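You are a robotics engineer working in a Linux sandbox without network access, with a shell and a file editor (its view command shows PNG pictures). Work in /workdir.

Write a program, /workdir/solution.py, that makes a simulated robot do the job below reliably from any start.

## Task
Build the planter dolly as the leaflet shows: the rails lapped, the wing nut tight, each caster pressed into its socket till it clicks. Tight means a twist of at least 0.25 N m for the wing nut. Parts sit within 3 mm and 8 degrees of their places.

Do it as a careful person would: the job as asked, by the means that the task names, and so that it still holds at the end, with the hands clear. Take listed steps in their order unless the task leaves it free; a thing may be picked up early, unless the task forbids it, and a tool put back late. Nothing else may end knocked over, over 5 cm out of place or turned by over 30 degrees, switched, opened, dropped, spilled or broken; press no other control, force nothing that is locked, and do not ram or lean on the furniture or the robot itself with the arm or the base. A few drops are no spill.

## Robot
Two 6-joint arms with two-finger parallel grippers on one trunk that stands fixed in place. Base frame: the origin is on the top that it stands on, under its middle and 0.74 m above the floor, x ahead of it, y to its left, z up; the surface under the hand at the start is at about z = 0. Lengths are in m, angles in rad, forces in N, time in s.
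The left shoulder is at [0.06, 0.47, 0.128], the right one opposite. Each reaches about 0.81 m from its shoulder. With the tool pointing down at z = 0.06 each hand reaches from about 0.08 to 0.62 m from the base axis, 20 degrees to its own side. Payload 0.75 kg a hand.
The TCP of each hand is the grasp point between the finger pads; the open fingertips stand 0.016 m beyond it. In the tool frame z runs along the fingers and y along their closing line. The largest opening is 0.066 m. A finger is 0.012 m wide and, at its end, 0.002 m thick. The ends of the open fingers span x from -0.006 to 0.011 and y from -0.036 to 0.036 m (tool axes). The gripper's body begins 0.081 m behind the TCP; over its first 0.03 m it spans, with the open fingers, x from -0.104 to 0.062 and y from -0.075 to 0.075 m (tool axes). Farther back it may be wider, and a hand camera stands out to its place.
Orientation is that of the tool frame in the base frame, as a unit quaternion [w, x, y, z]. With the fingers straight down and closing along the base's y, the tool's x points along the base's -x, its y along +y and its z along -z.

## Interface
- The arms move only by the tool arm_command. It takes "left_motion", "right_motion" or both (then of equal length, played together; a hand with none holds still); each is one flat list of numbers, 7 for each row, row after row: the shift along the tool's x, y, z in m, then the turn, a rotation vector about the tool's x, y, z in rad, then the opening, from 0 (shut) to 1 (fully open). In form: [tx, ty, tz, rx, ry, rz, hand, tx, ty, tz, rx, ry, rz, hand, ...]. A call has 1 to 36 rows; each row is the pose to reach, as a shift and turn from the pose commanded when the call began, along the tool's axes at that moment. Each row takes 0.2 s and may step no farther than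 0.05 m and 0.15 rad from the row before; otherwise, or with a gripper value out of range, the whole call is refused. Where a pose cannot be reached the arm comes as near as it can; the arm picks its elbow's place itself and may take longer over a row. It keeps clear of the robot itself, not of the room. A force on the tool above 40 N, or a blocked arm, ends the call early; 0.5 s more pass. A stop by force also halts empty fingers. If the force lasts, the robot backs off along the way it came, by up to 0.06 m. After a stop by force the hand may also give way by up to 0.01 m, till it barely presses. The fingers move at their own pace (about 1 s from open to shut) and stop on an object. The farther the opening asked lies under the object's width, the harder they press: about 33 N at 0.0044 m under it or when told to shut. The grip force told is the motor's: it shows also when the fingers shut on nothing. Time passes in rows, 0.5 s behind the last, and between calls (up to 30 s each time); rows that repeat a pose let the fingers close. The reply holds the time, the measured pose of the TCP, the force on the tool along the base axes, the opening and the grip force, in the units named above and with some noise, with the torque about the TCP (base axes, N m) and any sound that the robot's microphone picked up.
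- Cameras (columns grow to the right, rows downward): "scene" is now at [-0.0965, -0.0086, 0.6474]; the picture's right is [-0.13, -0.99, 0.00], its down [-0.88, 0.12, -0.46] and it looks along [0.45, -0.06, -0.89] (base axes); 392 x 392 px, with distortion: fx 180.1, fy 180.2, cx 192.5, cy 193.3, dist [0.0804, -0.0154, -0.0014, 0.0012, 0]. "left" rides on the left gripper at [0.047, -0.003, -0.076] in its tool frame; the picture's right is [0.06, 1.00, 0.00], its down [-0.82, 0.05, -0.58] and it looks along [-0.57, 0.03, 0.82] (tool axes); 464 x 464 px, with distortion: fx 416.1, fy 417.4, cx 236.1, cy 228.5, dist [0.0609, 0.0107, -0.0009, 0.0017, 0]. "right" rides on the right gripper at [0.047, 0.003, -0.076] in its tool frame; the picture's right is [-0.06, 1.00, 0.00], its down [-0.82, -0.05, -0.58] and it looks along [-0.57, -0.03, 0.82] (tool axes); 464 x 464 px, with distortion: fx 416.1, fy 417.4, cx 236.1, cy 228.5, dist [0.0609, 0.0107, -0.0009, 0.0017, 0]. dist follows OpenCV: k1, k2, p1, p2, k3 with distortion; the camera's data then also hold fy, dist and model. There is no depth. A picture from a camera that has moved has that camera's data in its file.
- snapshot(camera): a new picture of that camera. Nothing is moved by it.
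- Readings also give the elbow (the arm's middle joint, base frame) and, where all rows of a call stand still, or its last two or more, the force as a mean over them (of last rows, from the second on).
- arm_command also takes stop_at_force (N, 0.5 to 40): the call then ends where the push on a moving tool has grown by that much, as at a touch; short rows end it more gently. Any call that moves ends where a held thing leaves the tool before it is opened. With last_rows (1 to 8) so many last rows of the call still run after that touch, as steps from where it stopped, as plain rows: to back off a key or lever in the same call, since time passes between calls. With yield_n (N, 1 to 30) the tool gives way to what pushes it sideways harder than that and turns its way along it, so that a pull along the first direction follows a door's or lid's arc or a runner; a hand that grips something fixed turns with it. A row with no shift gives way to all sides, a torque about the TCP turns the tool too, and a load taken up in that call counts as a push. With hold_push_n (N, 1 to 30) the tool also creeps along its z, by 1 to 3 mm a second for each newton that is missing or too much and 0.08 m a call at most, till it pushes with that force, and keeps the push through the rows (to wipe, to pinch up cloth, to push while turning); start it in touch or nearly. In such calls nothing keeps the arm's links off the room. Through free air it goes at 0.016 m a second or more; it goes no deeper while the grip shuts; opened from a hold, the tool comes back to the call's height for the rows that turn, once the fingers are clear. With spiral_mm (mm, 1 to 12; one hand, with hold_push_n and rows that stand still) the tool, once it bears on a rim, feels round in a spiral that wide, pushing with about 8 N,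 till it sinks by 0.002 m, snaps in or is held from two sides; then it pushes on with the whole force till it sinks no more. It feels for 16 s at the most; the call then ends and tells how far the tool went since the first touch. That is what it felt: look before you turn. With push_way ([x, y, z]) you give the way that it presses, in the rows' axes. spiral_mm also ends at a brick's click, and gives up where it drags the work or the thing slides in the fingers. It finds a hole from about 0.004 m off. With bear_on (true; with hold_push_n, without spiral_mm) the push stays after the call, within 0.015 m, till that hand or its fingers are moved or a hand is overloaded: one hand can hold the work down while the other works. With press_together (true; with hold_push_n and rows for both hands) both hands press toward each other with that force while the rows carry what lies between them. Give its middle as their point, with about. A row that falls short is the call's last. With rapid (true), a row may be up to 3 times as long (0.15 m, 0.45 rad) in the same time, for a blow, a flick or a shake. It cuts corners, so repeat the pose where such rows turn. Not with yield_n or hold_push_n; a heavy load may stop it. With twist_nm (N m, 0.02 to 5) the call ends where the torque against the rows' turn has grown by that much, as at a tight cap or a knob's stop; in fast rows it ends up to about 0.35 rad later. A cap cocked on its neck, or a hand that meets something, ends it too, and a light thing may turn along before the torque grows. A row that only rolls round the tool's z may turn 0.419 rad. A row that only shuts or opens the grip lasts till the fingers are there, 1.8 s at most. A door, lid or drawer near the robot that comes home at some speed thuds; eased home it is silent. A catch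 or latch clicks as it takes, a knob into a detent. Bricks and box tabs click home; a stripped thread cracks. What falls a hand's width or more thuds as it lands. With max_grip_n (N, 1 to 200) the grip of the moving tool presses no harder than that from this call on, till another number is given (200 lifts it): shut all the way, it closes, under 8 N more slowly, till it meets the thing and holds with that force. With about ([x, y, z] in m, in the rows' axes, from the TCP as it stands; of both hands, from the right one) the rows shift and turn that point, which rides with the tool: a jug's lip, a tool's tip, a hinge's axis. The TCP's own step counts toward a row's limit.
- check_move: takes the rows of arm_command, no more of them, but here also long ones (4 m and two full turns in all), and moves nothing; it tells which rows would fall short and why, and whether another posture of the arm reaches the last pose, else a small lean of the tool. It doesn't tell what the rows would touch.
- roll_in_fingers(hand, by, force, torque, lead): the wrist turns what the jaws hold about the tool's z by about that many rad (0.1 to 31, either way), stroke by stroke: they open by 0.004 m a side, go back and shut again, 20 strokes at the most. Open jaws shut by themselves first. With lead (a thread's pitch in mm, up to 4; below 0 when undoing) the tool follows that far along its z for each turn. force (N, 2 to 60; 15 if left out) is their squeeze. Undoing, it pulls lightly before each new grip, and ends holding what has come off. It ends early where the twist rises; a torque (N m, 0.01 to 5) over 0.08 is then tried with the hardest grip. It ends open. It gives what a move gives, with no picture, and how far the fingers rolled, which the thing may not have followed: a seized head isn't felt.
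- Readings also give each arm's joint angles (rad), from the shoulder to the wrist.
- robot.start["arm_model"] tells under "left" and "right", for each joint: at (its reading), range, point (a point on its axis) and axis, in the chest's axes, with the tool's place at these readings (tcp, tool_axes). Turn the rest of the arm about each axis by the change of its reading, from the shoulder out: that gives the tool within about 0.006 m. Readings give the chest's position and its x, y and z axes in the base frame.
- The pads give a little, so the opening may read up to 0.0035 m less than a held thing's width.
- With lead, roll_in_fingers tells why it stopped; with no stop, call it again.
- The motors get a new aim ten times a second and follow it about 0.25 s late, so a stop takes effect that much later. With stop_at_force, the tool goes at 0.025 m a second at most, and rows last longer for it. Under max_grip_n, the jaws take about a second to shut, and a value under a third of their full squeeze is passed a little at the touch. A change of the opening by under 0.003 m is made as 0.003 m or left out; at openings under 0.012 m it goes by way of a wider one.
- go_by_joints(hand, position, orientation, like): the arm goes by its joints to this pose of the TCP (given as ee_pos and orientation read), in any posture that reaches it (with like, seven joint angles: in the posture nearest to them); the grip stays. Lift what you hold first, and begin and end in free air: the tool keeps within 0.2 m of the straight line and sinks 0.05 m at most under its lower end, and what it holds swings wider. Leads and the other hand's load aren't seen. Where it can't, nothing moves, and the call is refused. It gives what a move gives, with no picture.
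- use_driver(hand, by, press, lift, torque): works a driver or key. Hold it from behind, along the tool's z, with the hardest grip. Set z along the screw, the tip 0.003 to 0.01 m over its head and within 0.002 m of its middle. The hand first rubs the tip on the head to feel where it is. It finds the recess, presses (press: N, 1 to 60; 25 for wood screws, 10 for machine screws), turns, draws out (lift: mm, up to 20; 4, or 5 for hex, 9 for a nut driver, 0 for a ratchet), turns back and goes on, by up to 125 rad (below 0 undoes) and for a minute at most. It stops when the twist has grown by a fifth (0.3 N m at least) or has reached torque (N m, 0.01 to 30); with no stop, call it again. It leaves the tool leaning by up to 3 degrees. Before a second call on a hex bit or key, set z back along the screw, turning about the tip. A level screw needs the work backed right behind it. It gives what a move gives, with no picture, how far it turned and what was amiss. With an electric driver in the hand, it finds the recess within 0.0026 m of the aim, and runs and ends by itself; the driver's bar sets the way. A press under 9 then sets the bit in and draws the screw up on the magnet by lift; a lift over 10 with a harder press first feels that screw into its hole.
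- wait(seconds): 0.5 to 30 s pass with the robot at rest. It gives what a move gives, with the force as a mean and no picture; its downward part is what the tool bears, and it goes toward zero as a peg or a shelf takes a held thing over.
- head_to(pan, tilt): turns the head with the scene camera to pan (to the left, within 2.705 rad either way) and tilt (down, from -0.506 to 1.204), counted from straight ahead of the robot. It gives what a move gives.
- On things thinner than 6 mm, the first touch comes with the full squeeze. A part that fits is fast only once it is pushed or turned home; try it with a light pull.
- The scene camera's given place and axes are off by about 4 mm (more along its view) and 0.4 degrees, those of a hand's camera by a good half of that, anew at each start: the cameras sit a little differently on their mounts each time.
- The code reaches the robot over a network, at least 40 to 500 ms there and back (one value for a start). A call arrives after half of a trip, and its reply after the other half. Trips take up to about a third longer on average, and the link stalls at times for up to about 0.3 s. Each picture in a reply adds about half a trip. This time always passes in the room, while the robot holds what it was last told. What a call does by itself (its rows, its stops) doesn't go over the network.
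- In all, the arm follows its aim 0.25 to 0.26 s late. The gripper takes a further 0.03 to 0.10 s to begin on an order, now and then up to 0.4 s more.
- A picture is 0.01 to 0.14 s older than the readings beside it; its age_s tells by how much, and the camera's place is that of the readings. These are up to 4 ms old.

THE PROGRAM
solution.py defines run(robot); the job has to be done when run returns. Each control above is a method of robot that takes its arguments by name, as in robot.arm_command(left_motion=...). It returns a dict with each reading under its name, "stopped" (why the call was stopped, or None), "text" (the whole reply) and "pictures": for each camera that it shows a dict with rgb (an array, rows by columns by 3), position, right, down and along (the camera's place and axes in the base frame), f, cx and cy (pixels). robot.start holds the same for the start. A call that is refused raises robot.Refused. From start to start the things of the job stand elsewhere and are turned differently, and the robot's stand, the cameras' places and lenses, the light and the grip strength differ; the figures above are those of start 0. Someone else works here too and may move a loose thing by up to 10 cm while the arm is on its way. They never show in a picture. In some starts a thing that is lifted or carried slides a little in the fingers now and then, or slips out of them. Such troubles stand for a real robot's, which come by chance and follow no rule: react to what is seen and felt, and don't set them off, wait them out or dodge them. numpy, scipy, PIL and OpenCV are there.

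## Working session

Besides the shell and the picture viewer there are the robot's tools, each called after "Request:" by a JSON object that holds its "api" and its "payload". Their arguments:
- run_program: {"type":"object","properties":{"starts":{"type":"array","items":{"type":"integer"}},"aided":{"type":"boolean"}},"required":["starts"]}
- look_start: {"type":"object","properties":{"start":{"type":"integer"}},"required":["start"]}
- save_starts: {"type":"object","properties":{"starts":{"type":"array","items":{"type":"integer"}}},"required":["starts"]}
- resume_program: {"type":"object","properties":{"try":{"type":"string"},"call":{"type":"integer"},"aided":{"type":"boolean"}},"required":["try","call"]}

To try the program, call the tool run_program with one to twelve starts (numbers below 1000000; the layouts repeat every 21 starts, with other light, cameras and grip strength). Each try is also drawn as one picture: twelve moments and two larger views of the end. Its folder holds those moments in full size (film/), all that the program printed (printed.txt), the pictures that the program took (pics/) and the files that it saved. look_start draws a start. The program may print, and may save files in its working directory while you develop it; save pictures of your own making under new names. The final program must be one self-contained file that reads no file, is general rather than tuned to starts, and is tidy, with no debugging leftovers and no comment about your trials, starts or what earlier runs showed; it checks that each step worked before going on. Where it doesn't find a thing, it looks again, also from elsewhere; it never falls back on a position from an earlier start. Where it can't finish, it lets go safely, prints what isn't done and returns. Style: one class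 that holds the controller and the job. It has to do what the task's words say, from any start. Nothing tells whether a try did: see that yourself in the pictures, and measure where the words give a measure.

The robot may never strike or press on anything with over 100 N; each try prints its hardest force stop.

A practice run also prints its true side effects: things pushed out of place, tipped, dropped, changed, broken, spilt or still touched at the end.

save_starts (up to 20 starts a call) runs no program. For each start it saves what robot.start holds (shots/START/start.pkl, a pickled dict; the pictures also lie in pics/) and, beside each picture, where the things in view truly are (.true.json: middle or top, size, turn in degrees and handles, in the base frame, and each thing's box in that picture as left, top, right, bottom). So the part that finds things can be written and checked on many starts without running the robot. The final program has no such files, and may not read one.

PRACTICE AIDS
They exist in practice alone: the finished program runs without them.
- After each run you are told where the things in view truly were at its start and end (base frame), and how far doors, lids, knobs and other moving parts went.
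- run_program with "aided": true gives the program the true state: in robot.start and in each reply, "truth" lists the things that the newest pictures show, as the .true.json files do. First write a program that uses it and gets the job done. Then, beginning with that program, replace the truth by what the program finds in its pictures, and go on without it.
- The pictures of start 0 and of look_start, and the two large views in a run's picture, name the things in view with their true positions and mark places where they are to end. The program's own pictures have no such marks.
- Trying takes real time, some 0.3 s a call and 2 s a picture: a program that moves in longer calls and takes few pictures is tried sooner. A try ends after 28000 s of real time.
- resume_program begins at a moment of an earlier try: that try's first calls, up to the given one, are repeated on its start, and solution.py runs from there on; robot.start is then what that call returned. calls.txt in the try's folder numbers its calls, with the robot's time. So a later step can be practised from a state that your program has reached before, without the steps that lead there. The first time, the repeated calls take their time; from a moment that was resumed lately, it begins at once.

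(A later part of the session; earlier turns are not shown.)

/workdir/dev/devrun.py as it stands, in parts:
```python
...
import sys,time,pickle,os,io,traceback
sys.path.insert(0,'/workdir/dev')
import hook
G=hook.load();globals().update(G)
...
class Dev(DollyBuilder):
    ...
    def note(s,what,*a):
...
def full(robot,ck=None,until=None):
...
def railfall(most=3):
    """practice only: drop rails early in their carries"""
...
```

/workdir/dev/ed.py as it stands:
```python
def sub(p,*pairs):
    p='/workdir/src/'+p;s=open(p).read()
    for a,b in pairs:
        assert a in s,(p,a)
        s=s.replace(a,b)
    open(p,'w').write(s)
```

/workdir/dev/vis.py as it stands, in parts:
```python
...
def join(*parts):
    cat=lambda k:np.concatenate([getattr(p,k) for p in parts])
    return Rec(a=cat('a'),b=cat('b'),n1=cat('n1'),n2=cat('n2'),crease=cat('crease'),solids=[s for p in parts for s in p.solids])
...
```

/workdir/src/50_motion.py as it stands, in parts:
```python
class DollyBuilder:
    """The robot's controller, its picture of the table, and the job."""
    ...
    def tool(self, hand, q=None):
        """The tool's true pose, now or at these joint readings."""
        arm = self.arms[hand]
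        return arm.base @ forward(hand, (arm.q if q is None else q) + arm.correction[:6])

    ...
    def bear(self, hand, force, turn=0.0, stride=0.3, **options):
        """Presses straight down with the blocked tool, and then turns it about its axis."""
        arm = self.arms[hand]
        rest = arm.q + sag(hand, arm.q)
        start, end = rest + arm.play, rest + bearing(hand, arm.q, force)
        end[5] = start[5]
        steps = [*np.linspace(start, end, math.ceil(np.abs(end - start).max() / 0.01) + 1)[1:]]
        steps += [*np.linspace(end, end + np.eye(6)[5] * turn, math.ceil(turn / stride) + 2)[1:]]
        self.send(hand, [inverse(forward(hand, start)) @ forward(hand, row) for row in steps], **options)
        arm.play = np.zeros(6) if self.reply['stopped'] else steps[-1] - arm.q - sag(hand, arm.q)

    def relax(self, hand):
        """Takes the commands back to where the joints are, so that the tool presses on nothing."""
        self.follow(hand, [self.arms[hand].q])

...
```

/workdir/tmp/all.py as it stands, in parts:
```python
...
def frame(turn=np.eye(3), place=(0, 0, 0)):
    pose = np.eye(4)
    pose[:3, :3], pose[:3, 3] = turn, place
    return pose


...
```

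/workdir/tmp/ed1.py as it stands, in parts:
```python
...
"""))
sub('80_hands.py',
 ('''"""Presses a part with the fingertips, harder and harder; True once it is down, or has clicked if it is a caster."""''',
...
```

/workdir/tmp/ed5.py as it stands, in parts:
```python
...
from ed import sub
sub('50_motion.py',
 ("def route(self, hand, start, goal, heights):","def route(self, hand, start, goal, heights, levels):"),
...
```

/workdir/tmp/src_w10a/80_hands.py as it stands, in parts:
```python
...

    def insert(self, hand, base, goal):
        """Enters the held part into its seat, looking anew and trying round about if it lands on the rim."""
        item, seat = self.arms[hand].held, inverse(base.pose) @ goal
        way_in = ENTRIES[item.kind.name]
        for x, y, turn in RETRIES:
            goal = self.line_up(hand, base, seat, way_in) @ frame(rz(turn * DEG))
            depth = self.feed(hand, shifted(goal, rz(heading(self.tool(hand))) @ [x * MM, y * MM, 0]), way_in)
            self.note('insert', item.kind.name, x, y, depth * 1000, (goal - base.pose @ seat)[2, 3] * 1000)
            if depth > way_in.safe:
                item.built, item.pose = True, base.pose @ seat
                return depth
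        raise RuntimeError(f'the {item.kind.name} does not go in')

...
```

View /workdir/runs/051_start13/film.png

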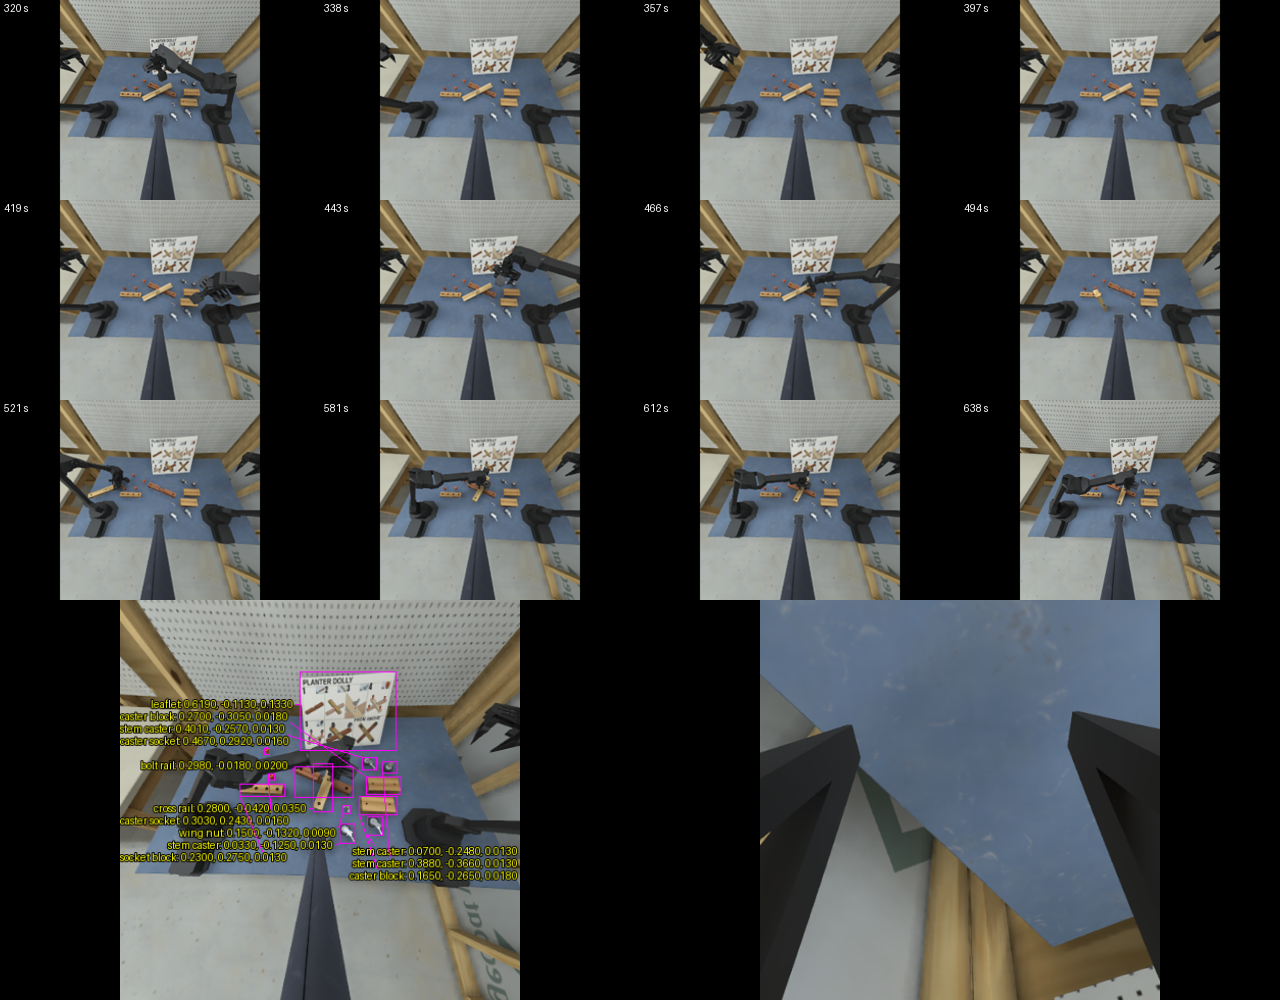

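```bash
cd /workdir; cut -c1-200 runs/051_start13/detail.txt; tail -25 runs/051_start13/replies.txt | cut -c1-200
```

```text
#224 sighted cross rail score 0.81/0.79 0.999 [[ 0.4 -0.1  0.1] mm [-0. -0. -0.] deg]
#226 settle [0.72 0.43 0.1 ]
#228 settle [0.39 0.76 1.78]
#229 settle [0.44 1.8  1.62]
#230 settle [0.66 1.81 1.72]
#231 settle [0.59 1.66 1.55]
#232 shut right [[-0.2  0.2 -0.2] mm [-0.1  0.   0. ] deg] 44.400
#235 held cross rail score 0.76/0.09 [[-0.  -0.1  0. ] mm [-0.  -0.2 -0.1] deg]
#238 settle [-1.16  0.88  1.11]
#239 settle [-1.1   0.83  1.13]
#239 down right [[-1.1  0.5  1.3] mm [-0.  -0.3  0.3] deg]
#246 sighted cross rail score 0.62/0.46 0.998 [[ 0.1 -1.   0.5] mm [-0.   0.  -0.5] deg]
#249 settle [ 1.83  1.37 -2.1 ]
#250 settle [-0.63 -0.13 -0.95]
#251 shut left [[ 0.3 -2.  -0.3] mm [-0.   0.4  0.3] deg] 44.500
#254 held cross rail score 0.81/0.66 [[ 0.   0.1 -0.9] mm [-0.3 -0.  -0.3] deg]
#257 settle [-1.01  0.65  0.58]
#258 settle [-0.96  0.56  0.59]
#258 down left [[1.  0.6 0.6] mm [ 0.4 -1.  -0.4] deg]
#263 sighted cross rail score 0.82/0.75 0.998 [[ 0.3 -0.5  0. ] mm [-0.  -0.  -0.3] deg]
#266 settle [-1.42 -0.53 -0.99]
#267 settle [-0.44  0.4   0.88]
#268 shut left [[-0.5 -0.6 -1.3] mm [-0.2 -0.1 -0.2] deg] 44.700
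#271 held cross rail score 0.74/0.70 [[0.6 0.1 3.6] mm [ 0.2 -0.4  0. ] deg]
#271 sighted bolt rail score 0.71/0.64 0.917 [[-0.7  0.4  0.2] mm [-0.   0.  -0.1] deg]
#275 settle [-0.36 -0.61  0.5 ]
#276 settle [ 0.73  0.34 -0.3 ]
#277 settle [-0.56 -1.09  0.4 ]
#278 settle [ 0.72 -0.1   0.31]
#279 feed [-0.72 -0.61  0.08] [-3.8  5.7  0.4] 0
#280 feed [ 0.48 -0.54  0.77] [ 1.1 -4.   0.8] 1.399
#281 feed [ 0.84 -0.44  0.25] [-5.3 12.2  1.1] 3.878
#282 feed [ 0.74 -0.44  0.15] [ 0.9 -2.3  0.7] 4.478
#283 feed [ 0.75 -0.24 -0.15] [ 4.3 -8.7  4.3] 4.878
#284 feed [ 0.84 -0.36 -0.17] [0.  2.5 5.6] 7.857
#285 feed [ 0.73 -0.37 -0.37] [ 2.4 -1.   2.5] 8.356
#286 feed [ 0.63 -0.27 -0.87] [ 3.4 -6.1  4.7] 0
#287 feed [ 0.14  0.15 -8.46] [-0.2  1.2 -0.1] 0
#288 feed [  0.08  -0.01 -10.36] [ 0.5 -2.3  2.5] 1.103
#289 feed [  0.41  -0.73 -11.14] [ 1.2 -3.2  7.7] 3.325
#290 insert cross rail 0 0 11.137 0.236
#293 held cross rail score 0.73/0.69 [[-0.7 -0.   1.3] mm [0.  3.3 0. ] deg]
#293 sighted bolt rail score 0.73/0.67 0.890 [[ 0.6 -0.   0.3] mm [-0.   0.   0.1] deg]
#297 settle [-0.14  1.52 -0.66]
#298 settle [ 0.3   0.31 -1.17]
#299 settle [ 0.08 -0.   -0.07]
#300 feed [0.21 0.03 0.71] [-5.  10.  -2.1] 0
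#301 feed [-0.02  0.34 -2.21] [-4.2  9.5 -2. ] 0
#302 feed [-0.06  0.11 -4.92] [-2.7  8.4 -1.8] 0
#303 feed [ 0.12  0.03 -8.74] [-2.4  4.6 -0.3] 0
#304 feed [ 0.37 -1.8  -9.39] [ 0.5 -2.7  1.8] 2.347
#305 feed [  0.77  -2.02 -12.59] [ 0.6 -2.3  1.7] 0
#306 feed [  1.21  -2.39 -13.18] [ 1.1 -2.3  6.3] 2.407
#307 feed [  0.95  -2.55 -13.88] [ 0.7 -3.7 11.9] 4.713
#308 insert cross rail 0 0 13.878 0.337
#311 held cross rail score 0.73/0.65 [[-0.3  0.   0.4] mm [ 0.8 -0.7 -0. ] deg]
#311 sighted bolt rail score 0.63/0.57 0.891 [[ 0.5 -1.1  0.2] mm [-0.  0. -0.] deg]
#315 settle [-0.05 -0.74 -0.92]
#316 settle [ 0.14 -1.05 -1.02]
#317 settle [ 0.55 -0.76 -0.92]
#318 settle [ 0.56 -0.56 -0.82]
#319 feed [-0.51  1.64  0.35] [-4.1  8.9 -0.9] 0
#320 feed [-0.11  0.53 -0.25] [-3.7  8.8 -1.3] 0
#321 feed [ 0.19 -0.17 -1.05] [-4.1 12.2 -1.3] 2.202
#322 feed [ 0.52  0.06 -5.66] [-3.7  9.  -1.2] 0
#323 feed [ 0.71 -0.85 -8.56] [ 0.  -0.4  1.6] 0
#324 feed [  0.95  -1.12 -11.05] [ 0.4 -1.9  2.4] 0
#325 feed [  0.96  -1.21 -13.65] [ 1.3 -5.3  8.6] 0
#326 feed [  1.01  -1.12 -13.86] [ 1.  -5.4 12.3] 2.791
#327 insert cross rail 1.600 0 13.860 0.224
#330 held cross rail score 0.73/0.67 [[-0.1  0.   0.2] mm [ 0.4 -0.2 -0. ] deg]
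#330 sighted bolt rail score 0.63/0.58 0.893 [[-0.4  1.2  0.2] mm [-0.   0.   0.6] deg]
#334 settle [-0.52  0.7  -0.31]
#335 settle [-0.22 -0.01 -0.51]
#336 feed [ 0.26 -1.43  2.71] [-2.9  5.5 -1.2] 2.220
#337 feed [-0.15 -1.22  1.52] [  4.1 -11.4  -1.6] 0
#338 feed [ 0.84 -0.31  0.83] [ 1.3 -5.5  0.4] 0
#339 feed [ 0.13 -0.45  0.51] [ 1.8 -2.2 -0.6] 0.383
#340 feed [-0.4   0.22 -1.49] [-1.6  6.1  0.6] 1.375
#341 feed [-0.45  0.23 -1.59] [-4.2  7.6  4.6] 4.284
#342 feed [ -1.06   1.68 -12.14] [-4.7 13.7 -2.3] 0
#343 feed [ -1.13   0.86 -13.92] [ 1.5 -4.6  7.5] 1.220
#344 feed [ -0.99   0.84 -14.33] [ 1.7 -5.1  9.7] 3.811
#345 insert cross rail -1.600 0 14.328 0.199
chest axes: [[1.0, 0.0, 0.0], [0.0, 1.0, 0.0], [0.0, 0.0, 1.0]]
head pan, tilt: [0.037, 1.131]
#346 arm_command [6] {}
time_s: 637.8
left_ee_pos: [0.263, -0.0639, 0.1121]
left_orientation: [0.107, 0.236, 0.966, 0.017]
left_contact_force: [-2.7, 12.6, -4.3]
left_moment: [-0.24, -0.08, -0.03]
left_width: 0.0
left_grip_force: 25.4
left_joint angles: [1.278, 0.785, 0.0, 0.754, -0.202, 1.524, 0.801]
left_elbow: [0.1331, 0.2271, 0.2981]
right_ee_pos: [0.313, -0.5513, 0.2435]
right_orientation: [0.01, 0.283, 0.958, 0.034]
right_contact_force: [-0.2, -0.3, 0.0]
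right_moment: [0.01, -0.03, 0.0]
right_width: 0.0585
right_grip_force: 0.1
right_joint angles: [-0.363, -0.318, 0.0, 1.852, 0.07, 1.593, 0.211]
right_elbow: [0.0251, -0.457, 0.4321]
left joints allow a turn about the tool's z of: [3.84, -2.269]
chest position: [-0.0, 0.0002, 0.128]
chest axes: [[1.0, 0.0, 0.0], [0.0, 1.0, 0.0], [0.0, 0.0, 1.0]]
head pan, tilt: [0.037, 1.131]
stopped in row 6 (left hand): the held thing left the tool; the commanded pose is now the measured one
```

```bash
cd /workdir; python3 - <<'EOF'
import glob,re,collections
for kind in ('cross rail','wing nut','socket','caster'):
    print(kind)
    rows=[]
    for f in sorted(glob.glob('runs/0[3-5]*/detail.txt')):
        if int(f.split('/')[1][:3])<39: continue
        d=[float(l.split()[-2]) for l in open(f) if f' insert {kind} ' in l]
        if d: rows.append((f.split('/')[1][1:].replace('_start','/'),d))
    if kind in('cross rail','wing nut'): print('; '.join(f'{r} '+','.join('%.0f'%x for x in d) for r,d in rows))
    else:
        safe=6 if kind=='socket' else 8
        a=[x for r,d in rows for x in d];print(len(a),sum(x<=safe for x in a),[(r,sum(x<=safe for x in d)) for r,d in rows if sum(x<=safe for x in d)>1])
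EOF
```

```text
cross rail
39/11 15,21; 39/12 18; 39/15 20; 39/4 20; 39/6 12,24; 39/9 19; 45/10 14,21; 45/11 19; 45/12 19; 45/16 20; 45/17 19; 45/18 14,19; 48/10 14,19; 48/11 21; 48/14 20; 48/18 20; 48/8 18; 51/13 11,14,14,14
wing nut
39/11 1,7; 39/12 7; 39/15 7; 39/4 7; 39/6 7; 39/9 2,7; 45/10 7; 45/11 7; 45/12 6; 45/16 6; 45/17 7; 47/18 6; 48/10 6; 48/11 6; 48/14 6; 48/18 6; 48/8 6
socket
102 38 [('39/11', 9), ('39/12', 19), ('39/6', 2), ('45/11', 4), ('48/10', 2)]
caster
67 5 [('48/18', 2)]
```

```bash
cd /workdir; cat > tmp/ed6.py <<'EOF'
import sys;sys.path.insert(0,'/workdir/dev')
from ed import sub
sub('50_motion.py',("math.ceil(turn / stride) + 2","math.ceil(abs(turn) / stride) + 2"))
sub('80_hands.py',
 ("""    def insert(self, hand, base, goal):""","""    def wiggle(self, hand, wanted):
        \"\"\"Turns the held part to and fro under a light push till it sinks as far as wanted; returns how far it sank.\"\"\"
        height = self.tool(hand)[2, 3]
        for turn in (2.5, -5, 5, -2.5):
            self.bear(hand, 6, turn * DEG, 0.5 * DEG)
            self.note('wiggle', self.tool(hand)[:3, 3] * 1000, height * 1000, np.array(self.reply[f'{hand}_contact_force']))
            if height - self.tool(hand)[2, 3] > wanted:
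                break
        self.relax(hand)
        return height - self.tool(hand)[2, 3]

    def insert(self, hand, base, goal):"""),
 ("""            self.note('insert',""","""            if item.kind is CROSS_RAIL and way_in.safe / 2 < depth <= way_in.safe:
                depth += self.wiggle(hand, way_in.safe + 0.5 * MM - depth)
            self.note('insert',"""))
EOF
python3 tmp/ed6.py; cat > solution.py <<'EOF'
import sys; sys.path.insert(0,'/workdir/dev')
from devrun import *
def run(robot):
    railfall(2);G['SETBACKS']=6
    feed=DollyBuilder.feed;rng=np.random.default_rng()
    Dev.feed=lambda s,hand,goal,way_in:feed(s,hand,goal@frame(rz(rng.choice([-1.6,1.6])*DEG)),way_in)
    full(robot,until=CROSS_RAIL)
EOF
```

```text
(no output)
```

Request:
{"api": "run_program", "payload": {"starts": [0,2,3,5,7,9,12,16,17,19], "aided": true}}

```text
start 0: the program ran to its end; ended at 680 s after 338 calls; force stops 0; side effects: none; picture: runs/052_start0/film.png
truly, at the start (base frame, m): bolt rail middle [0.341, -0.106, 0.02], turned 89.0 degrees; cross rail middle [0.108, 0.145, 0.013], turned -89.0 degrees; caster socket middle [0.491, 0.0, 0.016], turned -178.0 degrees; caster socket middle [0.212, 0.246, 0.016], turned 173.0 degrees; caster socket middle [0.377, 0.341, 0.016], turned -5.0 degrees; caster socket middle [0.29, 0.005, 0.016], turned -105.0 degrees; wing nut middle [0.145, -0.063, 0.009], turned 42.0 degrees; stem caster middle [0.445, -0.238, 0.013], turned 138.0 degrees; stem caster middle [0.255, -0.09, 0.013], turned -168.0 degrees; stem caster middle [0.402, -0.243, 0.013], turned -20.0 degrees; stem caster middle [0.401, -0.59, 0.013], turned 159.0 degrees; socket block middle [0.28, 0.125, 0.013], turned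 -90.0 degrees; caster block middle [0.337, -0.4, 0.018], turned -67.0 degrees; caster block middle [0.215, -0.415, 0.018], turned -90.0 degrees; leaflet middle [0.648, -0.276, 0.133], turned -85.0 degrees
truly, at the end (base frame, m): bolt rail middle [0.228, -0.087, 0.02], turned 24.0 degrees; cross rail middle [0.227, -0.087, 0.013], turned -66.0 degrees; caster socket middle [0.491, 0.0, 0.016], turned -178.0 degrees; caster socket middle [0.212, 0.246, 0.016], turned 173.0 degrees; caster socket middle [0.377, 0.341, 0.016], turned -5.0 degrees; caster socket middle [0.41, -0.114, 0.01], turned 68.0 degrees; wing nut middle [0.145, -0.063, 0.009], turned 42.0 degrees; stem caster middle [0.445, -0.238, 0.013], turned 138.0 degrees; stem caster middle [0.403, 0.152, 0.013], turned 150.0 degrees; stem caster middle [0.402, -0.243, 0.013], turned -20.0 degrees; stem caster middle [0.401, -0.59, 0.013], turned 159.0 degrees; caster block middle [0.337, -0.4, 0.018], turned -67.0 degrees; caster block middle [0.215, -0.415, 0.018], turned -90.0 degrees
#99 DROP bolt rail [ 225.45 -111.26   67.81]
Setback: the bolt rail slipped out of the fingers
#179 DROP bolt rail [ 251.87 -124.7    69.43]
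Setback: the bolt rail slipped out of the fingers
Not fitted: 1 x wing nut, 4 x socket, 4 x caster
#338 END t=680 cpu=152

start 2: the program ran to its end; ended at 1016 s after 491 calls; force stops 0; side effects: none; picture: runs/052_start2/film.png
truly, at the start (base frame, m): bolt rail middle [0.416, 0.019, 0.02], turned 23.0 degrees; cross rail middle [0.401, 0.486, 0.013], turned -75.0 degrees; caster socket middle [0.197, 0.238, 0.016], turned -117.0 degrees; caster socket middle [0.157, 0.363, 0.016], turned -11.0 degrees; caster socket middle [0.283, 0.237, 0.016], turned 76.0 degrees; caster socket middle [0.089, 0.189, 0.016], turned 137.0 degrees; wing nut middle [0.313, 0.156, 0.009], turned 125.0 degrees; stem caster middle [0.153, 0.092, 0.013], turned -79.0 degrees; stem caster middle [0.43, -0.297, 0.013], turned -39.0 degrees; stem caster middle [0.244, -0.283, 0.013], turned 112.0 degrees; stem caster middle [0.102, -0.066, 0.013], turned 37.0 degrees; caster block middle [0.32, -0.155, 0.018], turned -90.0 degrees; caster block middle [0.215, -0.115, 0.018], turned -90.0 degrees; socket block middle [0.28, 0.425, 0.013], turned -90.0 degrees; leaflet middle [0.691, 0.077, 0.133], turned -93.0 degrees
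truly, at the end (base frame, m): bolt rail middle [0.291, 0.071, 0.02], turned 31.0 degrees; cross rail middle [0.292, 0.071, 0.013], turned -59.0 degrees; caster socket middle [0.197, 0.238, 0.016], turned -117.0 degrees; caster socket middle [0.157, 0.363, 0.016], turned -11.0 degrees; caster socket middle [0.283, 0.237, 0.016], turned 76.0 degrees; caster socket middle [0.089, 0.189, 0.016], turned 137.0 degrees; wing nut middle [0.313, 0.156, 0.009], turned 125.0 degrees; stem caster middle [0.153, 0.092, 0.013], turned -79.0 degrees; stem caster middle [0.43, -0.297, 0.013], turned -39.0 degrees; stem caster middle [0.244, -0.283, 0.013], turned 112.0 degrees; stem caster middle [0.102, -0.066, 0.013], turned 37.0 degrees; socket block middle [0.28, 0.425, 0.013], turned -90.0 degrees
#80 DROP bolt rail [316.21  39.41  89.21]
Setback: the bolt rail slipped out of the fingers
Setback: the bolt rail is not where it was
#241 DROP bolt rail [325.26  94.96  63.38]
Setback: the bolt rail slipped out of the fingers
Setback: the bolt rail slipped out of the fingers
Not fitted: 1 x wing nut, 4 x socket, 4 x caster
#491 END t=1016 cpu=227

start 3: the program ran to its end; ended at 640 s after 321 calls; force stops 0; side effects: none; picture: runs/052_start3/film.png
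truly, at the start (base frame, m): bolt rail middle [0.409, -0.06, 0.02], turned 94.0 degrees; cross rail middle [0.438, 0.341, 0.013], turned -63.0 degrees; caster socket middle [0.238, 0.112, 0.016], turned -60.0 degrees; caster socket middle [0.179, 0.005, 0.016], turned 16.0 degrees; caster socket middle [0.2, 0.346, 0.016], turned 47.0 degrees; caster socket middle [0.495, 0.081, 0.016], turned -178.0 degrees; wing nut middle [0.094, 0.211, 0.009], turned 108.0 degrees; stem caster middle [0.232, -0.332, 0.013], turned 143.0 degrees; stem caster middle [0.158, -0.34, 0.013], turned -120.0 degrees; stem caster middle [0.271, -0.047, 0.013], turned -61.0 degrees; stem caster middle [0.319, -0.365, 0.013], turned 56.0 degrees; caster block middle [0.32, -0.255, 0.018], turned -90.0 degrees; caster block middle [0.215, -0.215, 0.018], turned -90.0 degrees; socket block middle [0.28, 0.325, 0.013], turned -90.0 degrees; leaflet middle [0.669, -0.086, 0.133], turned -92.0 degrees
truly, at the end (base frame, m): bolt rail middle [0.265, 0.003, 0.02], turned 131.0 degrees; cross rail middle [0.265, 0.004, 0.013], turned -139.0 degrees; caster socket middle [0.238, 0.112, 0.016], turned -60.0 degrees; caster socket middle [0.179, 0.005, 0.016], turned 16.0 degrees; caster socket middle [0.2, 0.346, 0.016], turned 47.0 degrees; caster socket middle [0.495, 0.081, 0.016], turned -178.0 degrees; wing nut middle [0.094, 0.211, 0.009], turned 108.0 degrees; stem caster middle [0.232, -0.332, 0.013], turned 143.0 degrees; stem caster middle [0.158, -0.34, 0.013], turned -120.0 degrees; stem caster middle [0.103, -0.152, 0.013], turned -88.0 degrees; stem caster middle [0.319, -0.365, 0.013], turned 56.0 degrees; socket block middle [0.28, 0.325, 0.013], turned -90.0 degrees;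 caster block middle [0.32, -0.255, 0.018], turned -90.0 degrees; caster block middle [0.215, -0.215, 0.018], turned -90.0 degrees
#95 DROP bolt rail [325.29 -11.32  70.35]
Setback: the bolt rail slipped out of the fingers
#179 DROP bolt rail [279.29 -22.94  64.49]
Setback: the bolt rail slipped out of the fingers
#297 wiggle [258.12  -4.27  48.75] 48.825 [ 0.5 -2.3 12.8]
#298 wiggle [257.53  -4.6   48.4 ] 48.825 [-0.4  0.9  8.7]
#299 wiggle [257.33  -3.29  44.  ] 48.825 [-1.   0.6  6.5]
Not fitted: 1 x wing nut, 4 x socket, 4 x caster
#321 END t=640 cpu=137

start 5: the program ran to its end; ended at 867 s after 433 calls; force stops 0; side effects: none; picture: runs/052_start5/film.png
truly, at the start (base frame, m): bolt rail middle [0.448, -0.104, 0.02], turned 88.0 degrees; cross rail middle [0.33, 0.402, 0.013], turned -15.0 degrees; caster socket middle [0.483, 0.112, 0.016], turned 123.0 degrees; caster socket middle [0.225, 0.289, 0.016], turned -49.0 degrees; caster socket middle [0.2, 0.116, 0.016], turned -60.0 degrees; caster socket middle [0.142, 0.278, 0.016], turned 177.0 degrees; wing nut middle [0.273, 0.038, 0.009], turned -15.0 degrees; stem caster middle [0.315, -0.054, 0.013], turned -147.0 degrees; stem caster middle [0.071, -0.17, 0.013], turned -22.0 degrees; stem caster middle [0.313, -0.502, 0.013], turned -166.0 degrees; stem caster middle [0.447, -0.329, 0.013], turned -154.0 degrees; caster block middle [0.32, -0.355, 0.018], turned -90.0 degrees; caster block middle [0.215, -0.315, 0.018], turned -90.0 degrees; socket block middle [0.28, 0.225, 0.013], turned -90.0 degrees; leaflet middle [0.642, -0.079, 0.133], turned -82.0 degrees
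truly, at the end (base frame, m): bolt rail middle [0.3, -0.023, 0.02], turned 152.0 degrees; cross rail middle [0.3, -0.024, 0.013], turned 62.0 degrees; caster socket middle [0.483, 0.112, 0.016], turned 123.0 degrees; caster socket middle [0.225, 0.289, 0.016], turned -49.0 degrees; caster socket middle [0.2, 0.116, 0.016], turned -60.0 degrees; caster socket middle [0.142, 0.278, 0.016], turned 177.0 degrees; wing nut middle [0.26, 0.04, 0.009], turned -22.0 degrees; stem caster middle [0.13, -0.059, 0.013], turned 60.0 degrees; stem caster middle [0.071, -0.17, 0.013], turned -22.0 degrees; stem caster middle [0.313, -0.502, 0.013], turned -166.0 degrees; stem caster middle [0.447, -0.329, 0.013], turned -154.0 degrees; caster block middle [0.32, -0.355, 0.018], turned -90.0 degrees; caster block middle [0.215, -0.315, 0.018], turned -90.0 degrees; socket block middle [0.28, 0.225, 0.013], turned -90.0 degrees
#100 DROP bolt rail [294.58 -73.48  67.61]
Setback: the bolt rail slipped out of the fingers
#201 DROP bolt rail [302.69 -67.48  66.95]
Setback: the bolt rail slipped out of the fingers
#408 wiggle [303.85 -22.49  47.93] 47.915 [ 0.2 -3.9 10.1]
#409 wiggle [303.5  -20.47  43.2 ] 47.915 [ 0.3 -0.7  8. ]
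Not fitted: 1 x wing nut, 4 x socket, 4 x caster
#433 END t=867 cpu=205

start 7: the program ran to its end; ended at 692 s after 345 calls; force stops 0; side effects: none; picture: runs/052_start7/film.png
truly, at the start (base frame, m): bolt rail middle [0.415, -0.117, 0.02], turned -3.0 degrees; cross rail middle [0.118, 0.092, 0.013], turned 92.0 degrees; caster socket middle [0.204, 0.229, 0.016], turned 77.0 degrees; caster socket middle [0.23, 0.299, 0.016], turned -156.0 degrees; caster socket middle [0.451, -0.032, 0.016], turned -67.0 degrees; caster socket middle [0.296, -0.175, 0.016], turned -1.0 degrees; wing nut middle [0.208, -0.153, 0.009], turned -102.0 degrees; stem caster middle [0.231, -0.269, 0.013], turned -148.0 degrees; stem caster middle [0.468, -0.239, 0.013], turned -155.0 degrees; stem caster middle [0.091, -0.136, 0.013], turned 99.0 degrees; stem caster middle [0.309, -0.342, 0.013], turned -113.0 degrees; socket block middle [0.28, 0.125, 0.013], turned -90.0 degrees; caster block middle [0.298, -0.434, 0.018], turned -101.0 degrees; caster block middle [0.215, -0.415, 0.018], turned -90.0 degrees; leaflet middle [0.693, -0.149, 0.133], turned -92.0 degrees
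truly, at the end (base frame, m): bolt rail middle [0.332, -0.08, 0.02], turned -23.0 degrees; cross rail middle [0.332, -0.08, 0.013], turned 67.0 degrees; caster socket middle [0.204, 0.229, 0.016], turned 77.0 degrees; caster socket middle [0.23, 0.299, 0.016], turned -156.0 degrees; caster socket middle [0.451, -0.032, 0.016], turned -67.0 degrees; caster socket middle [0.374, -0.209, 0.016], turned -15.0 degrees; wing nut middle [0.208, -0.153, 0.009], turned -102.0 degrees; stem caster middle [0.231, -0.269, 0.013], turned -148.0 degrees; stem caster middle [0.468, -0.239, 0.013], turned -155.0 degrees; stem caster middle [0.091, -0.136, 0.013], turned 99.0 degrees; stem caster middle [0.309, -0.342, 0.013], turned -113.0 degrees; caster block middle [0.298, -0.434, 0.018], turned -101.0 degrees; caster block middle [0.215, -0.415, 0.018], turned -90.0 degrees
#101 DROP bolt rail [293.38 -57.36  65.86]
Setback: the bolt rail slipped out of the fingers
#184 DROP bolt rail [293.23 -55.75  61.81]
Setback: the bolt rail slipped out of the fingers
#300 wiggle [330.89 -75.23  48.79] 50.925 [0.  0.  8.4]
#301 wiggle [330.58 -75.23  48.58] 50.925 [ 3.4  6.7 13.5]
#302 wiggle [330.59 -75.53  48.5 ] 50.925 [ 0.1 -0.9  9.2]
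#303 wiggle [330.5  -75.53  48.51] 50.925 [-0.1  1.3  9.8]
Not fitted: 1 x wing nut, 4 x socket, 4 x caster
#345 END t=692 cpu=157

start 9: the program ran to its end; ended at 1457 s after 785 calls; force stops 9, the hardest at 46 N; side effects: none; picture: runs/052_start9/film.png
truly, at the start (base frame, m): bolt rail middle [0.368, -0.007, 0.02], turned -89.0 degrees; cross rail middle [0.2, 0.295, 0.013], turned -90.0 degrees; caster socket middle [0.423, 0.402, 0.016], turned -160.0 degrees; caster socket middle [0.445, 0.174, 0.016], turned -70.0 degrees; caster socket middle [0.334, 0.253, 0.016], turned -153.0 degrees; caster socket middle [0.097, 0.274, 0.016], turned -75.0 degrees; wing nut middle [0.456, 0.109, 0.009], turned 94.0 degrees; stem caster middle [0.175, 0.072, 0.013], turned 129.0 degrees; stem caster middle [0.48, -0.101, 0.013], turned 86.0 degrees; stem caster middle [0.212, -0.064, 0.013], turned -112.0 degrees; stem caster middle [0.238, -0.366, 0.013], turned -99.0 degrees; caster block middle [0.32, -0.255, 0.018], turned -90.0 degrees; caster block middle [0.215, -0.215, 0.018], turned -90.0 degrees; socket block middle [0.28, 0.325, 0.013], turned -90.0 degrees; leaflet middle [0.688, 0.128, 0.133], turned -92.0 degrees
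truly, at the end (base frame, m): bolt rail middle [0.246, 0.044, 0.02], turned 49.0 degrees; cross rail middle [0.246, 0.044, 0.013], turned -41.0 degrees; caster socket middle [0.423, 0.402, 0.016], turned -160.0 degrees; caster socket middle [0.445, 0.174, 0.016], turned -70.0 degrees; caster socket middle [0.334, 0.253, 0.016], turned -153.0 degrees; caster socket middle [0.097, 0.274, 0.016], turned -75.0 degrees; wing nut middle [0.456, 0.109, 0.009], turned 94.0 degrees; stem caster middle [0.101, -0.18, 0.013], turned -90.0 degrees; stem caster middle [0.48, -0.101, 0.013], turned 86.0 degrees; stem caster middle [0.458, -0.24, 0.013], turned 0.0 degrees; stem caster middle [0.238, -0.366, 0.013], turned -99.0 degrees; socket block middle [0.28, 0.325, 0.013], turned -90.0 degrees; caster block middle [0.32, -0.255, 0.018], turned -90.0 degrees; caster block middle [0.215, -0.215, 0.018], turned -90.0 degrees
Setback: the caster slipped out of the fingers
#194 DROP bolt rail [319.7   37.81 100.06]
Setback: the bolt rail slipped out of the fingers
#316 DROP bolt rail [ 417.71 -276.24   78.92]
Setback: the bolt rail slipped out of the fingers
Setback: the cross rail does not go in
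Setback: the cross rail slipped out of the fingers
#739 wiggle [253.88  34.71  49.42] 50.129 [ 1.8 -1.6 10.6]
#740 wiggle [253.48  35.19  49.05] 50.129 [ 5.  -8.  14.7]
#741 wiggle [253.39  35.47  48.66] 50.129 [ 3.7 -5.3 13.5]
#742 wiggle [252.92  35.75  48.4 ] 50.129 [ 3.8 -5.7 14.1]
#762 wiggle [251.94  37.06  47.5 ] 48.515 [ 1.6 -4.9 10.9]
#763 wiggle [251.38  37.69  46.65] 48.515 [-0.4  1.3 11.8]
#764 wiggle [250.76  37.98  46.35] 48.515 [ 0.6 -2.5  9.6]
#765 wiggle [250.77  38.    46.23] 48.515 [ 0.3 -0.6 10.4]
Not fitted: 1 x wing nut, 4 x socket, 4 x caster
#785 END t=1457 cpu=274

start 12: the program ran to its end; ended at 753 s after 300 calls; force stops 0; side effects: none; picture: runs/052_start12/film.png
truly, at the start (base frame, m): bolt rail middle [0.419, 0.108, 0.02], turned 33.0 degrees; cross rail middle [0.083, 0.224, 0.013], turned -109.0 degrees; caster socket middle [0.377, 0.276, 0.016], turned -17.0 degrees; caster socket middle [0.354, 0.422, 0.016], turned -70.0 degrees; caster socket middle [0.397, 0.373, 0.016], turned 10.0 degrees; caster socket middle [0.455, 0.539, 0.016], turned -80.0 degrees; wing nut middle [0.244, 0.005, 0.009], turned -51.0 degrees; stem caster middle [0.098, -0.083, 0.013], turned 180.0 degrees; stem caster middle [0.112, 0.015, 0.013], turned -72.0 degrees; stem caster middle [0.287, -0.292, 0.013], turned 17.0 degrees; stem caster middle [0.425, -0.113, 0.013], turned 135.0 degrees; caster block middle [0.32, -0.155, 0.018], turned -90.0 degrees; caster block middle [0.215, -0.115, 0.018], turned -90.0 degrees; socket block middle [0.28, 0.425, 0.013], turned -90.0 degrees; leaflet middle [0.699, 0.125, 0.133], turned -90.0 degrees
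truly, at the end (base frame, m): bolt rail middle [0.286, 0.113, 0.02], turned 99.0 degrees; cross rail middle [0.286, 0.113, 0.013], turned -171.0 degrees; caster socket middle [0.377, 0.276, 0.016], turned -17.0 degrees; caster socket middle [0.354, 0.422, 0.016], turned -70.0 degrees; caster socket middle [0.397, 0.373, 0.016], turned 10.0 degrees; caster socket middle [0.455, 0.539, 0.016], turned -80.0 degrees; wing nut middle [0.244, 0.005, 0.009], turned -51.0 degrees; stem caster middle [0.098, -0.083, 0.013], turned 180.0 degrees; stem caster middle [0.489, -0.235, 0.013], turned -120.0 degrees; stem caster middle [0.287, -0.292, 0.013], turned 17.0 degrees; stem caster middle [0.425, -0.113, 0.013], turned 135.0 degrees; socket block middle [0.28, 0.425, 0.013], turned -90.0 degrees
#98 DROP bolt rail [273.94 149.34  62.76]
Setback: the bolt rail slipped out of the fingers
#181 DROP cross rail [272.33 176.9  137.36]
Setback: the cross rail slipped out of the fingers
#278 wiggle [282.67 116.19  43.24] 47.492 [ 2.9 -1.7  7.1]
Not fitted: 1 x wing nut, 4 x socket, 4 x caster
#300 END t=753 cpu=168

start 16: the program ran to its end; ended at 717 s after 339 calls; force stops 0; side effects: none; picture: runs/052_start16/film.png
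truly, at the start (base frame, m): bolt rail middle [0.475, -0.037, 0.02], turned 118.0 degrees; cross rail middle [0.204, 0.255, 0.013], turned -88.0 degrees; caster socket middle [0.379, 0.343, 0.016], turned 4.0 degrees; caster socket middle [0.346, 0.18, 0.016], turned -49.0 degrees; caster socket middle [0.265, 0.116, 0.016], turned -91.0 degrees; caster socket middle [0.434, 0.208, 0.016], turned 167.0 degrees; wing nut middle [0.116, 0.124, 0.009], turned -42.0 degrees; stem caster middle [0.317, -0.006, 0.013], turned 91.0 degrees; stem caster middle [0.134, -0.091, 0.013], turned -90.0 degrees; stem caster middle [0.216, -0.379, 0.013], turned -172.0 degrees; stem caster middle [0.494, -0.236, 0.013], turned -46.0 degrees; caster block middle [0.32, -0.255, 0.018], turned -90.0 degrees; caster block middle [0.215, -0.215, 0.018], turned -90.0 degrees; socket block middle [0.28, 0.325, 0.013], turned -90.0 degrees; leaflet middle [0.69, -0.048, 0.133], turned -87.0 degrees
truly, at the end (base frame, m): bolt rail middle [0.319, 0.022, 0.02], turned 40.0 degrees; cross rail middle [0.319, 0.023, 0.013], turned -50.0 degrees; caster socket middle [0.379, 0.343, 0.016], turned 4.0 degrees; caster socket middle [0.346, 0.18, 0.016], turned -49.0 degrees; caster socket middle [0.163, 0.059, 0.016], turned -122.0 degrees; caster socket middle [0.434, 0.208, 0.016], turned 167.0 degrees; wing nut middle [0.116, 0.124, 0.009], turned -42.0 degrees; stem caster middle [0.524, 0.296, 0.013], turned 180.0 degrees; stem caster middle [0.134, -0.091, 0.013], turned -90.0 degrees; stem caster middle [0.216, -0.379, 0.013], turned -172.0 degrees; stem caster middle [0.494, -0.236, 0.013], turned -46.0 degrees; socket block middle [0.28, 0.325, 0.013], turned -90.0 degrees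; caster block middle [0.32, -0.255, 0.018], turned -90.0 degrees; caster block middle [0.215, -0.215, 0.018], turned -90.0 degrees
#118 DROP bolt rail [372.74  21.5   62.64]
Setback: the bolt rail slipped out of the fingers
#200 DROP bolt rail [294.81  -1.55  64.98]
Setback: the bolt rail slipped out of the fingers
#319 wiggle [321.56  16.03  48.74] 50.280 [-0.5  0.3  8.6]
#320 wiggle [320.1   17.94  41.59] 50.280 [ 1.4 -1.7  6.3]
Not fitted: 1 x wing nut, 4 x socket, 4 x caster
#339 END t=717 cpu=147

start 17: the program ran to its end; ended at 1006 s after 524 calls; force stops 0; side effects: none; picture: runs/052_start17/film.png
truly, at the start (base frame, m): bolt rail middle [0.278, 0.049, 0.02], turned 89.0 degrees; cross rail middle [0.207, 0.289, 0.013], turned -90.0 degrees; caster socket middle [0.138, 0.229, 0.016], turned -11.0 degrees; caster socket middle [0.357, 0.518, 0.016], turned 114.0 degrees; caster socket middle [0.347, 0.01, 0.016], turned -116.0 degrees; caster socket middle [0.413, 0.376, 0.016], turned -19.0 degrees; wing nut middle [0.416, 0.15, 0.009], turned 10.0 degrees; stem caster middle [0.429, -0.115, 0.013], turned -92.0 degrees; stem caster middle [0.135, -0.317, 0.013], turned 72.0 degrees; stem caster middle [0.466, -0.008, 0.013], turned 111.0 degrees; stem caster middle [0.164, -0.039, 0.013], turned -164.0 degrees; caster block middle [0.32, -0.255, 0.018], turned -90.0 degrees; socket block middle [0.28, 0.325, 0.013], turned -90.0 degrees; caster block middle [0.154, -0.216, 0.018], turned -66.0 degrees; leaflet middle [0.659, -0.027, 0.133], turned -100.0 degrees
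truly, at the end (base frame, m): bolt rail middle [0.243, 0.03, 0.02], turned 48.0 degrees; cross rail middle [0.243, 0.03, 0.013], turned -42.0 degrees; caster socket middle [0.138, 0.229, 0.016], turned -11.0 degrees; caster socket middle [0.357, 0.518, 0.016], turned 114.0 degrees; caster socket middle [0.347, 0.01, 0.016], turned -116.0 degrees; caster socket middle [0.413, 0.376, 0.016], turned -19.0 degrees; wing nut middle [0.416, 0.15, 0.009], turned 10.0 degrees; stem caster middle [0.429, -0.115, 0.013], turned -92.0 degrees; stem caster middle [0.135, -0.317, 0.013], turned 72.0 degrees; stem caster middle [0.466, -0.008, 0.013], turned 111.0 degrees; stem caster middle [0.458, -0.361, 0.024], turned 121.0 degrees; socket block middle [0.28, 0.325, 0.013], turned -90.0 degrees; caster block middle [0.32, -0.255, 0.018], turned -90.0 degrees; caster block middle [0.154, -0.216, 0.018], turned -66.0 degrees
Setback: the caster slipped out of the fingers
#182 DROP bolt rail [259.87  53.46  64.82]
Setback: the bolt rail slipped out of the fingers
Setback: the bolt rail is not where it was
#336 DROP bolt rail [219.9    3.57  60.92]
Setback: the bolt rail slipped out of the fingers
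#505 wiggle [254.04  22.64  42.21] 48.613 [ 0.8 -0.4  3.7]
Not fitted: 1 x wing nut, 4 x socket, 4 x caster
#524 END t=1006 cpu=247

start 19: the program ran to its end; ended at 922 s after 425 calls; force stops 0; side effects: none; picture: runs/052_start19/film.png
truly, at the start (base frame, m): bolt rail middle [0.403, -0.095, 0.02], turned 113.0 degrees; cross rail middle [0.115, 0.179, 0.013], turned -42.0 degrees; caster socket middle [0.458, 0.281, 0.016], turned -7.0 degrees; caster socket middle [0.393, 0.209, 0.016], turned 124.0 degrees; caster socket middle [0.275, 0.403, 0.016], turned -80.0 degrees; caster socket middle [0.14, -0.128, 0.016], turned -42.0 degrees; wing nut middle [0.142, -0.197, 0.009], turned -106.0 degrees; stem caster middle [0.255, -0.049, 0.013], turned -126.0 degrees; stem caster middle [0.238, -0.156, 0.013], turned -59.0 degrees; stem caster middle [0.097, -0.311, 0.013], turned 44.0 degrees; stem caster middle [0.327, -0.322, 0.049], turned 68.0 degrees; socket block middle [0.28, 0.225, 0.013], turned -90.0 degrees; caster block middle [0.215, -0.315, 0.018], turned -90.0 degrees; caster block middle [0.328, -0.351, 0.018], turned -111.0 degrees; leaflet middle [0.682, -0.014, 0.133], turned -91.0 degrees
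truly, at the end (base frame, m): bolt rail middle [0.284, 0.013, 0.02], turned 48.0 degrees; cross rail middle [0.284, 0.013, 0.013], turned -42.0 degrees; caster socket middle [0.458, 0.281, 0.016], turned -7.0 degrees; caster socket middle [0.393, 0.209, 0.016], turned 124.0 degrees; caster socket middle [0.275, 0.403, 0.016], turned -80.0 degrees; caster socket middle [0.14, -0.128, 0.016], turned -42.0 degrees; wing nut middle [0.142, -0.197, 0.009], turned -106.0 degrees; stem caster middle [0.13, 0.031, 0.013], turned 120.0 degrees; stem caster middle [0.238, -0.156, 0.013], turned -59.0 degrees; stem caster middle [0.097, -0.311, 0.013], turned 44.0 degrees; stem caster middle [0.327, -0.322, 0.049], turned 68.0 degrees; caster block middle [0.328, -0.351, 0.018], turned -111.0 degrees; caster block middle [0.215, -0.315, 0.018], turned -90.0 degrees; socket block middle [0.28, 0.225, 0.013], turned -90.0 degrees
#172 DROP bolt rail [262.54 -18.22  66.21]
Setback: the bolt rail slipped out of the fingers
#277 DROP bolt rail [246.    -8.18  60.38]
Setback: the bolt rail slipped out of the fingers
#380 wiggle [291.55   1.72  47.95] 48.820 [-4.6  7.9  4.1]
#381 wiggle [291.04   2.52  47.27] 48.820 [-0.4  0.   8.1]
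#382 wiggle [289.94   4.01  46.49] 48.820 [-3.5  8.1  6.3]
#383 wiggle [289.33   5.01  46.11] 48.820 [-1.3  3.   8.1]
#404 wiggle [287.94   9.    47.33] 48.121 [ 2.8 -6.8 12.1]
#405 wiggle [287.25   9.9   43.15] 48.121 [-0.9  2.6  6. ]
Not fitted: 1 x wing nut, 4 x socket, 4 x caster
#425 END t=922 cpu=201
```

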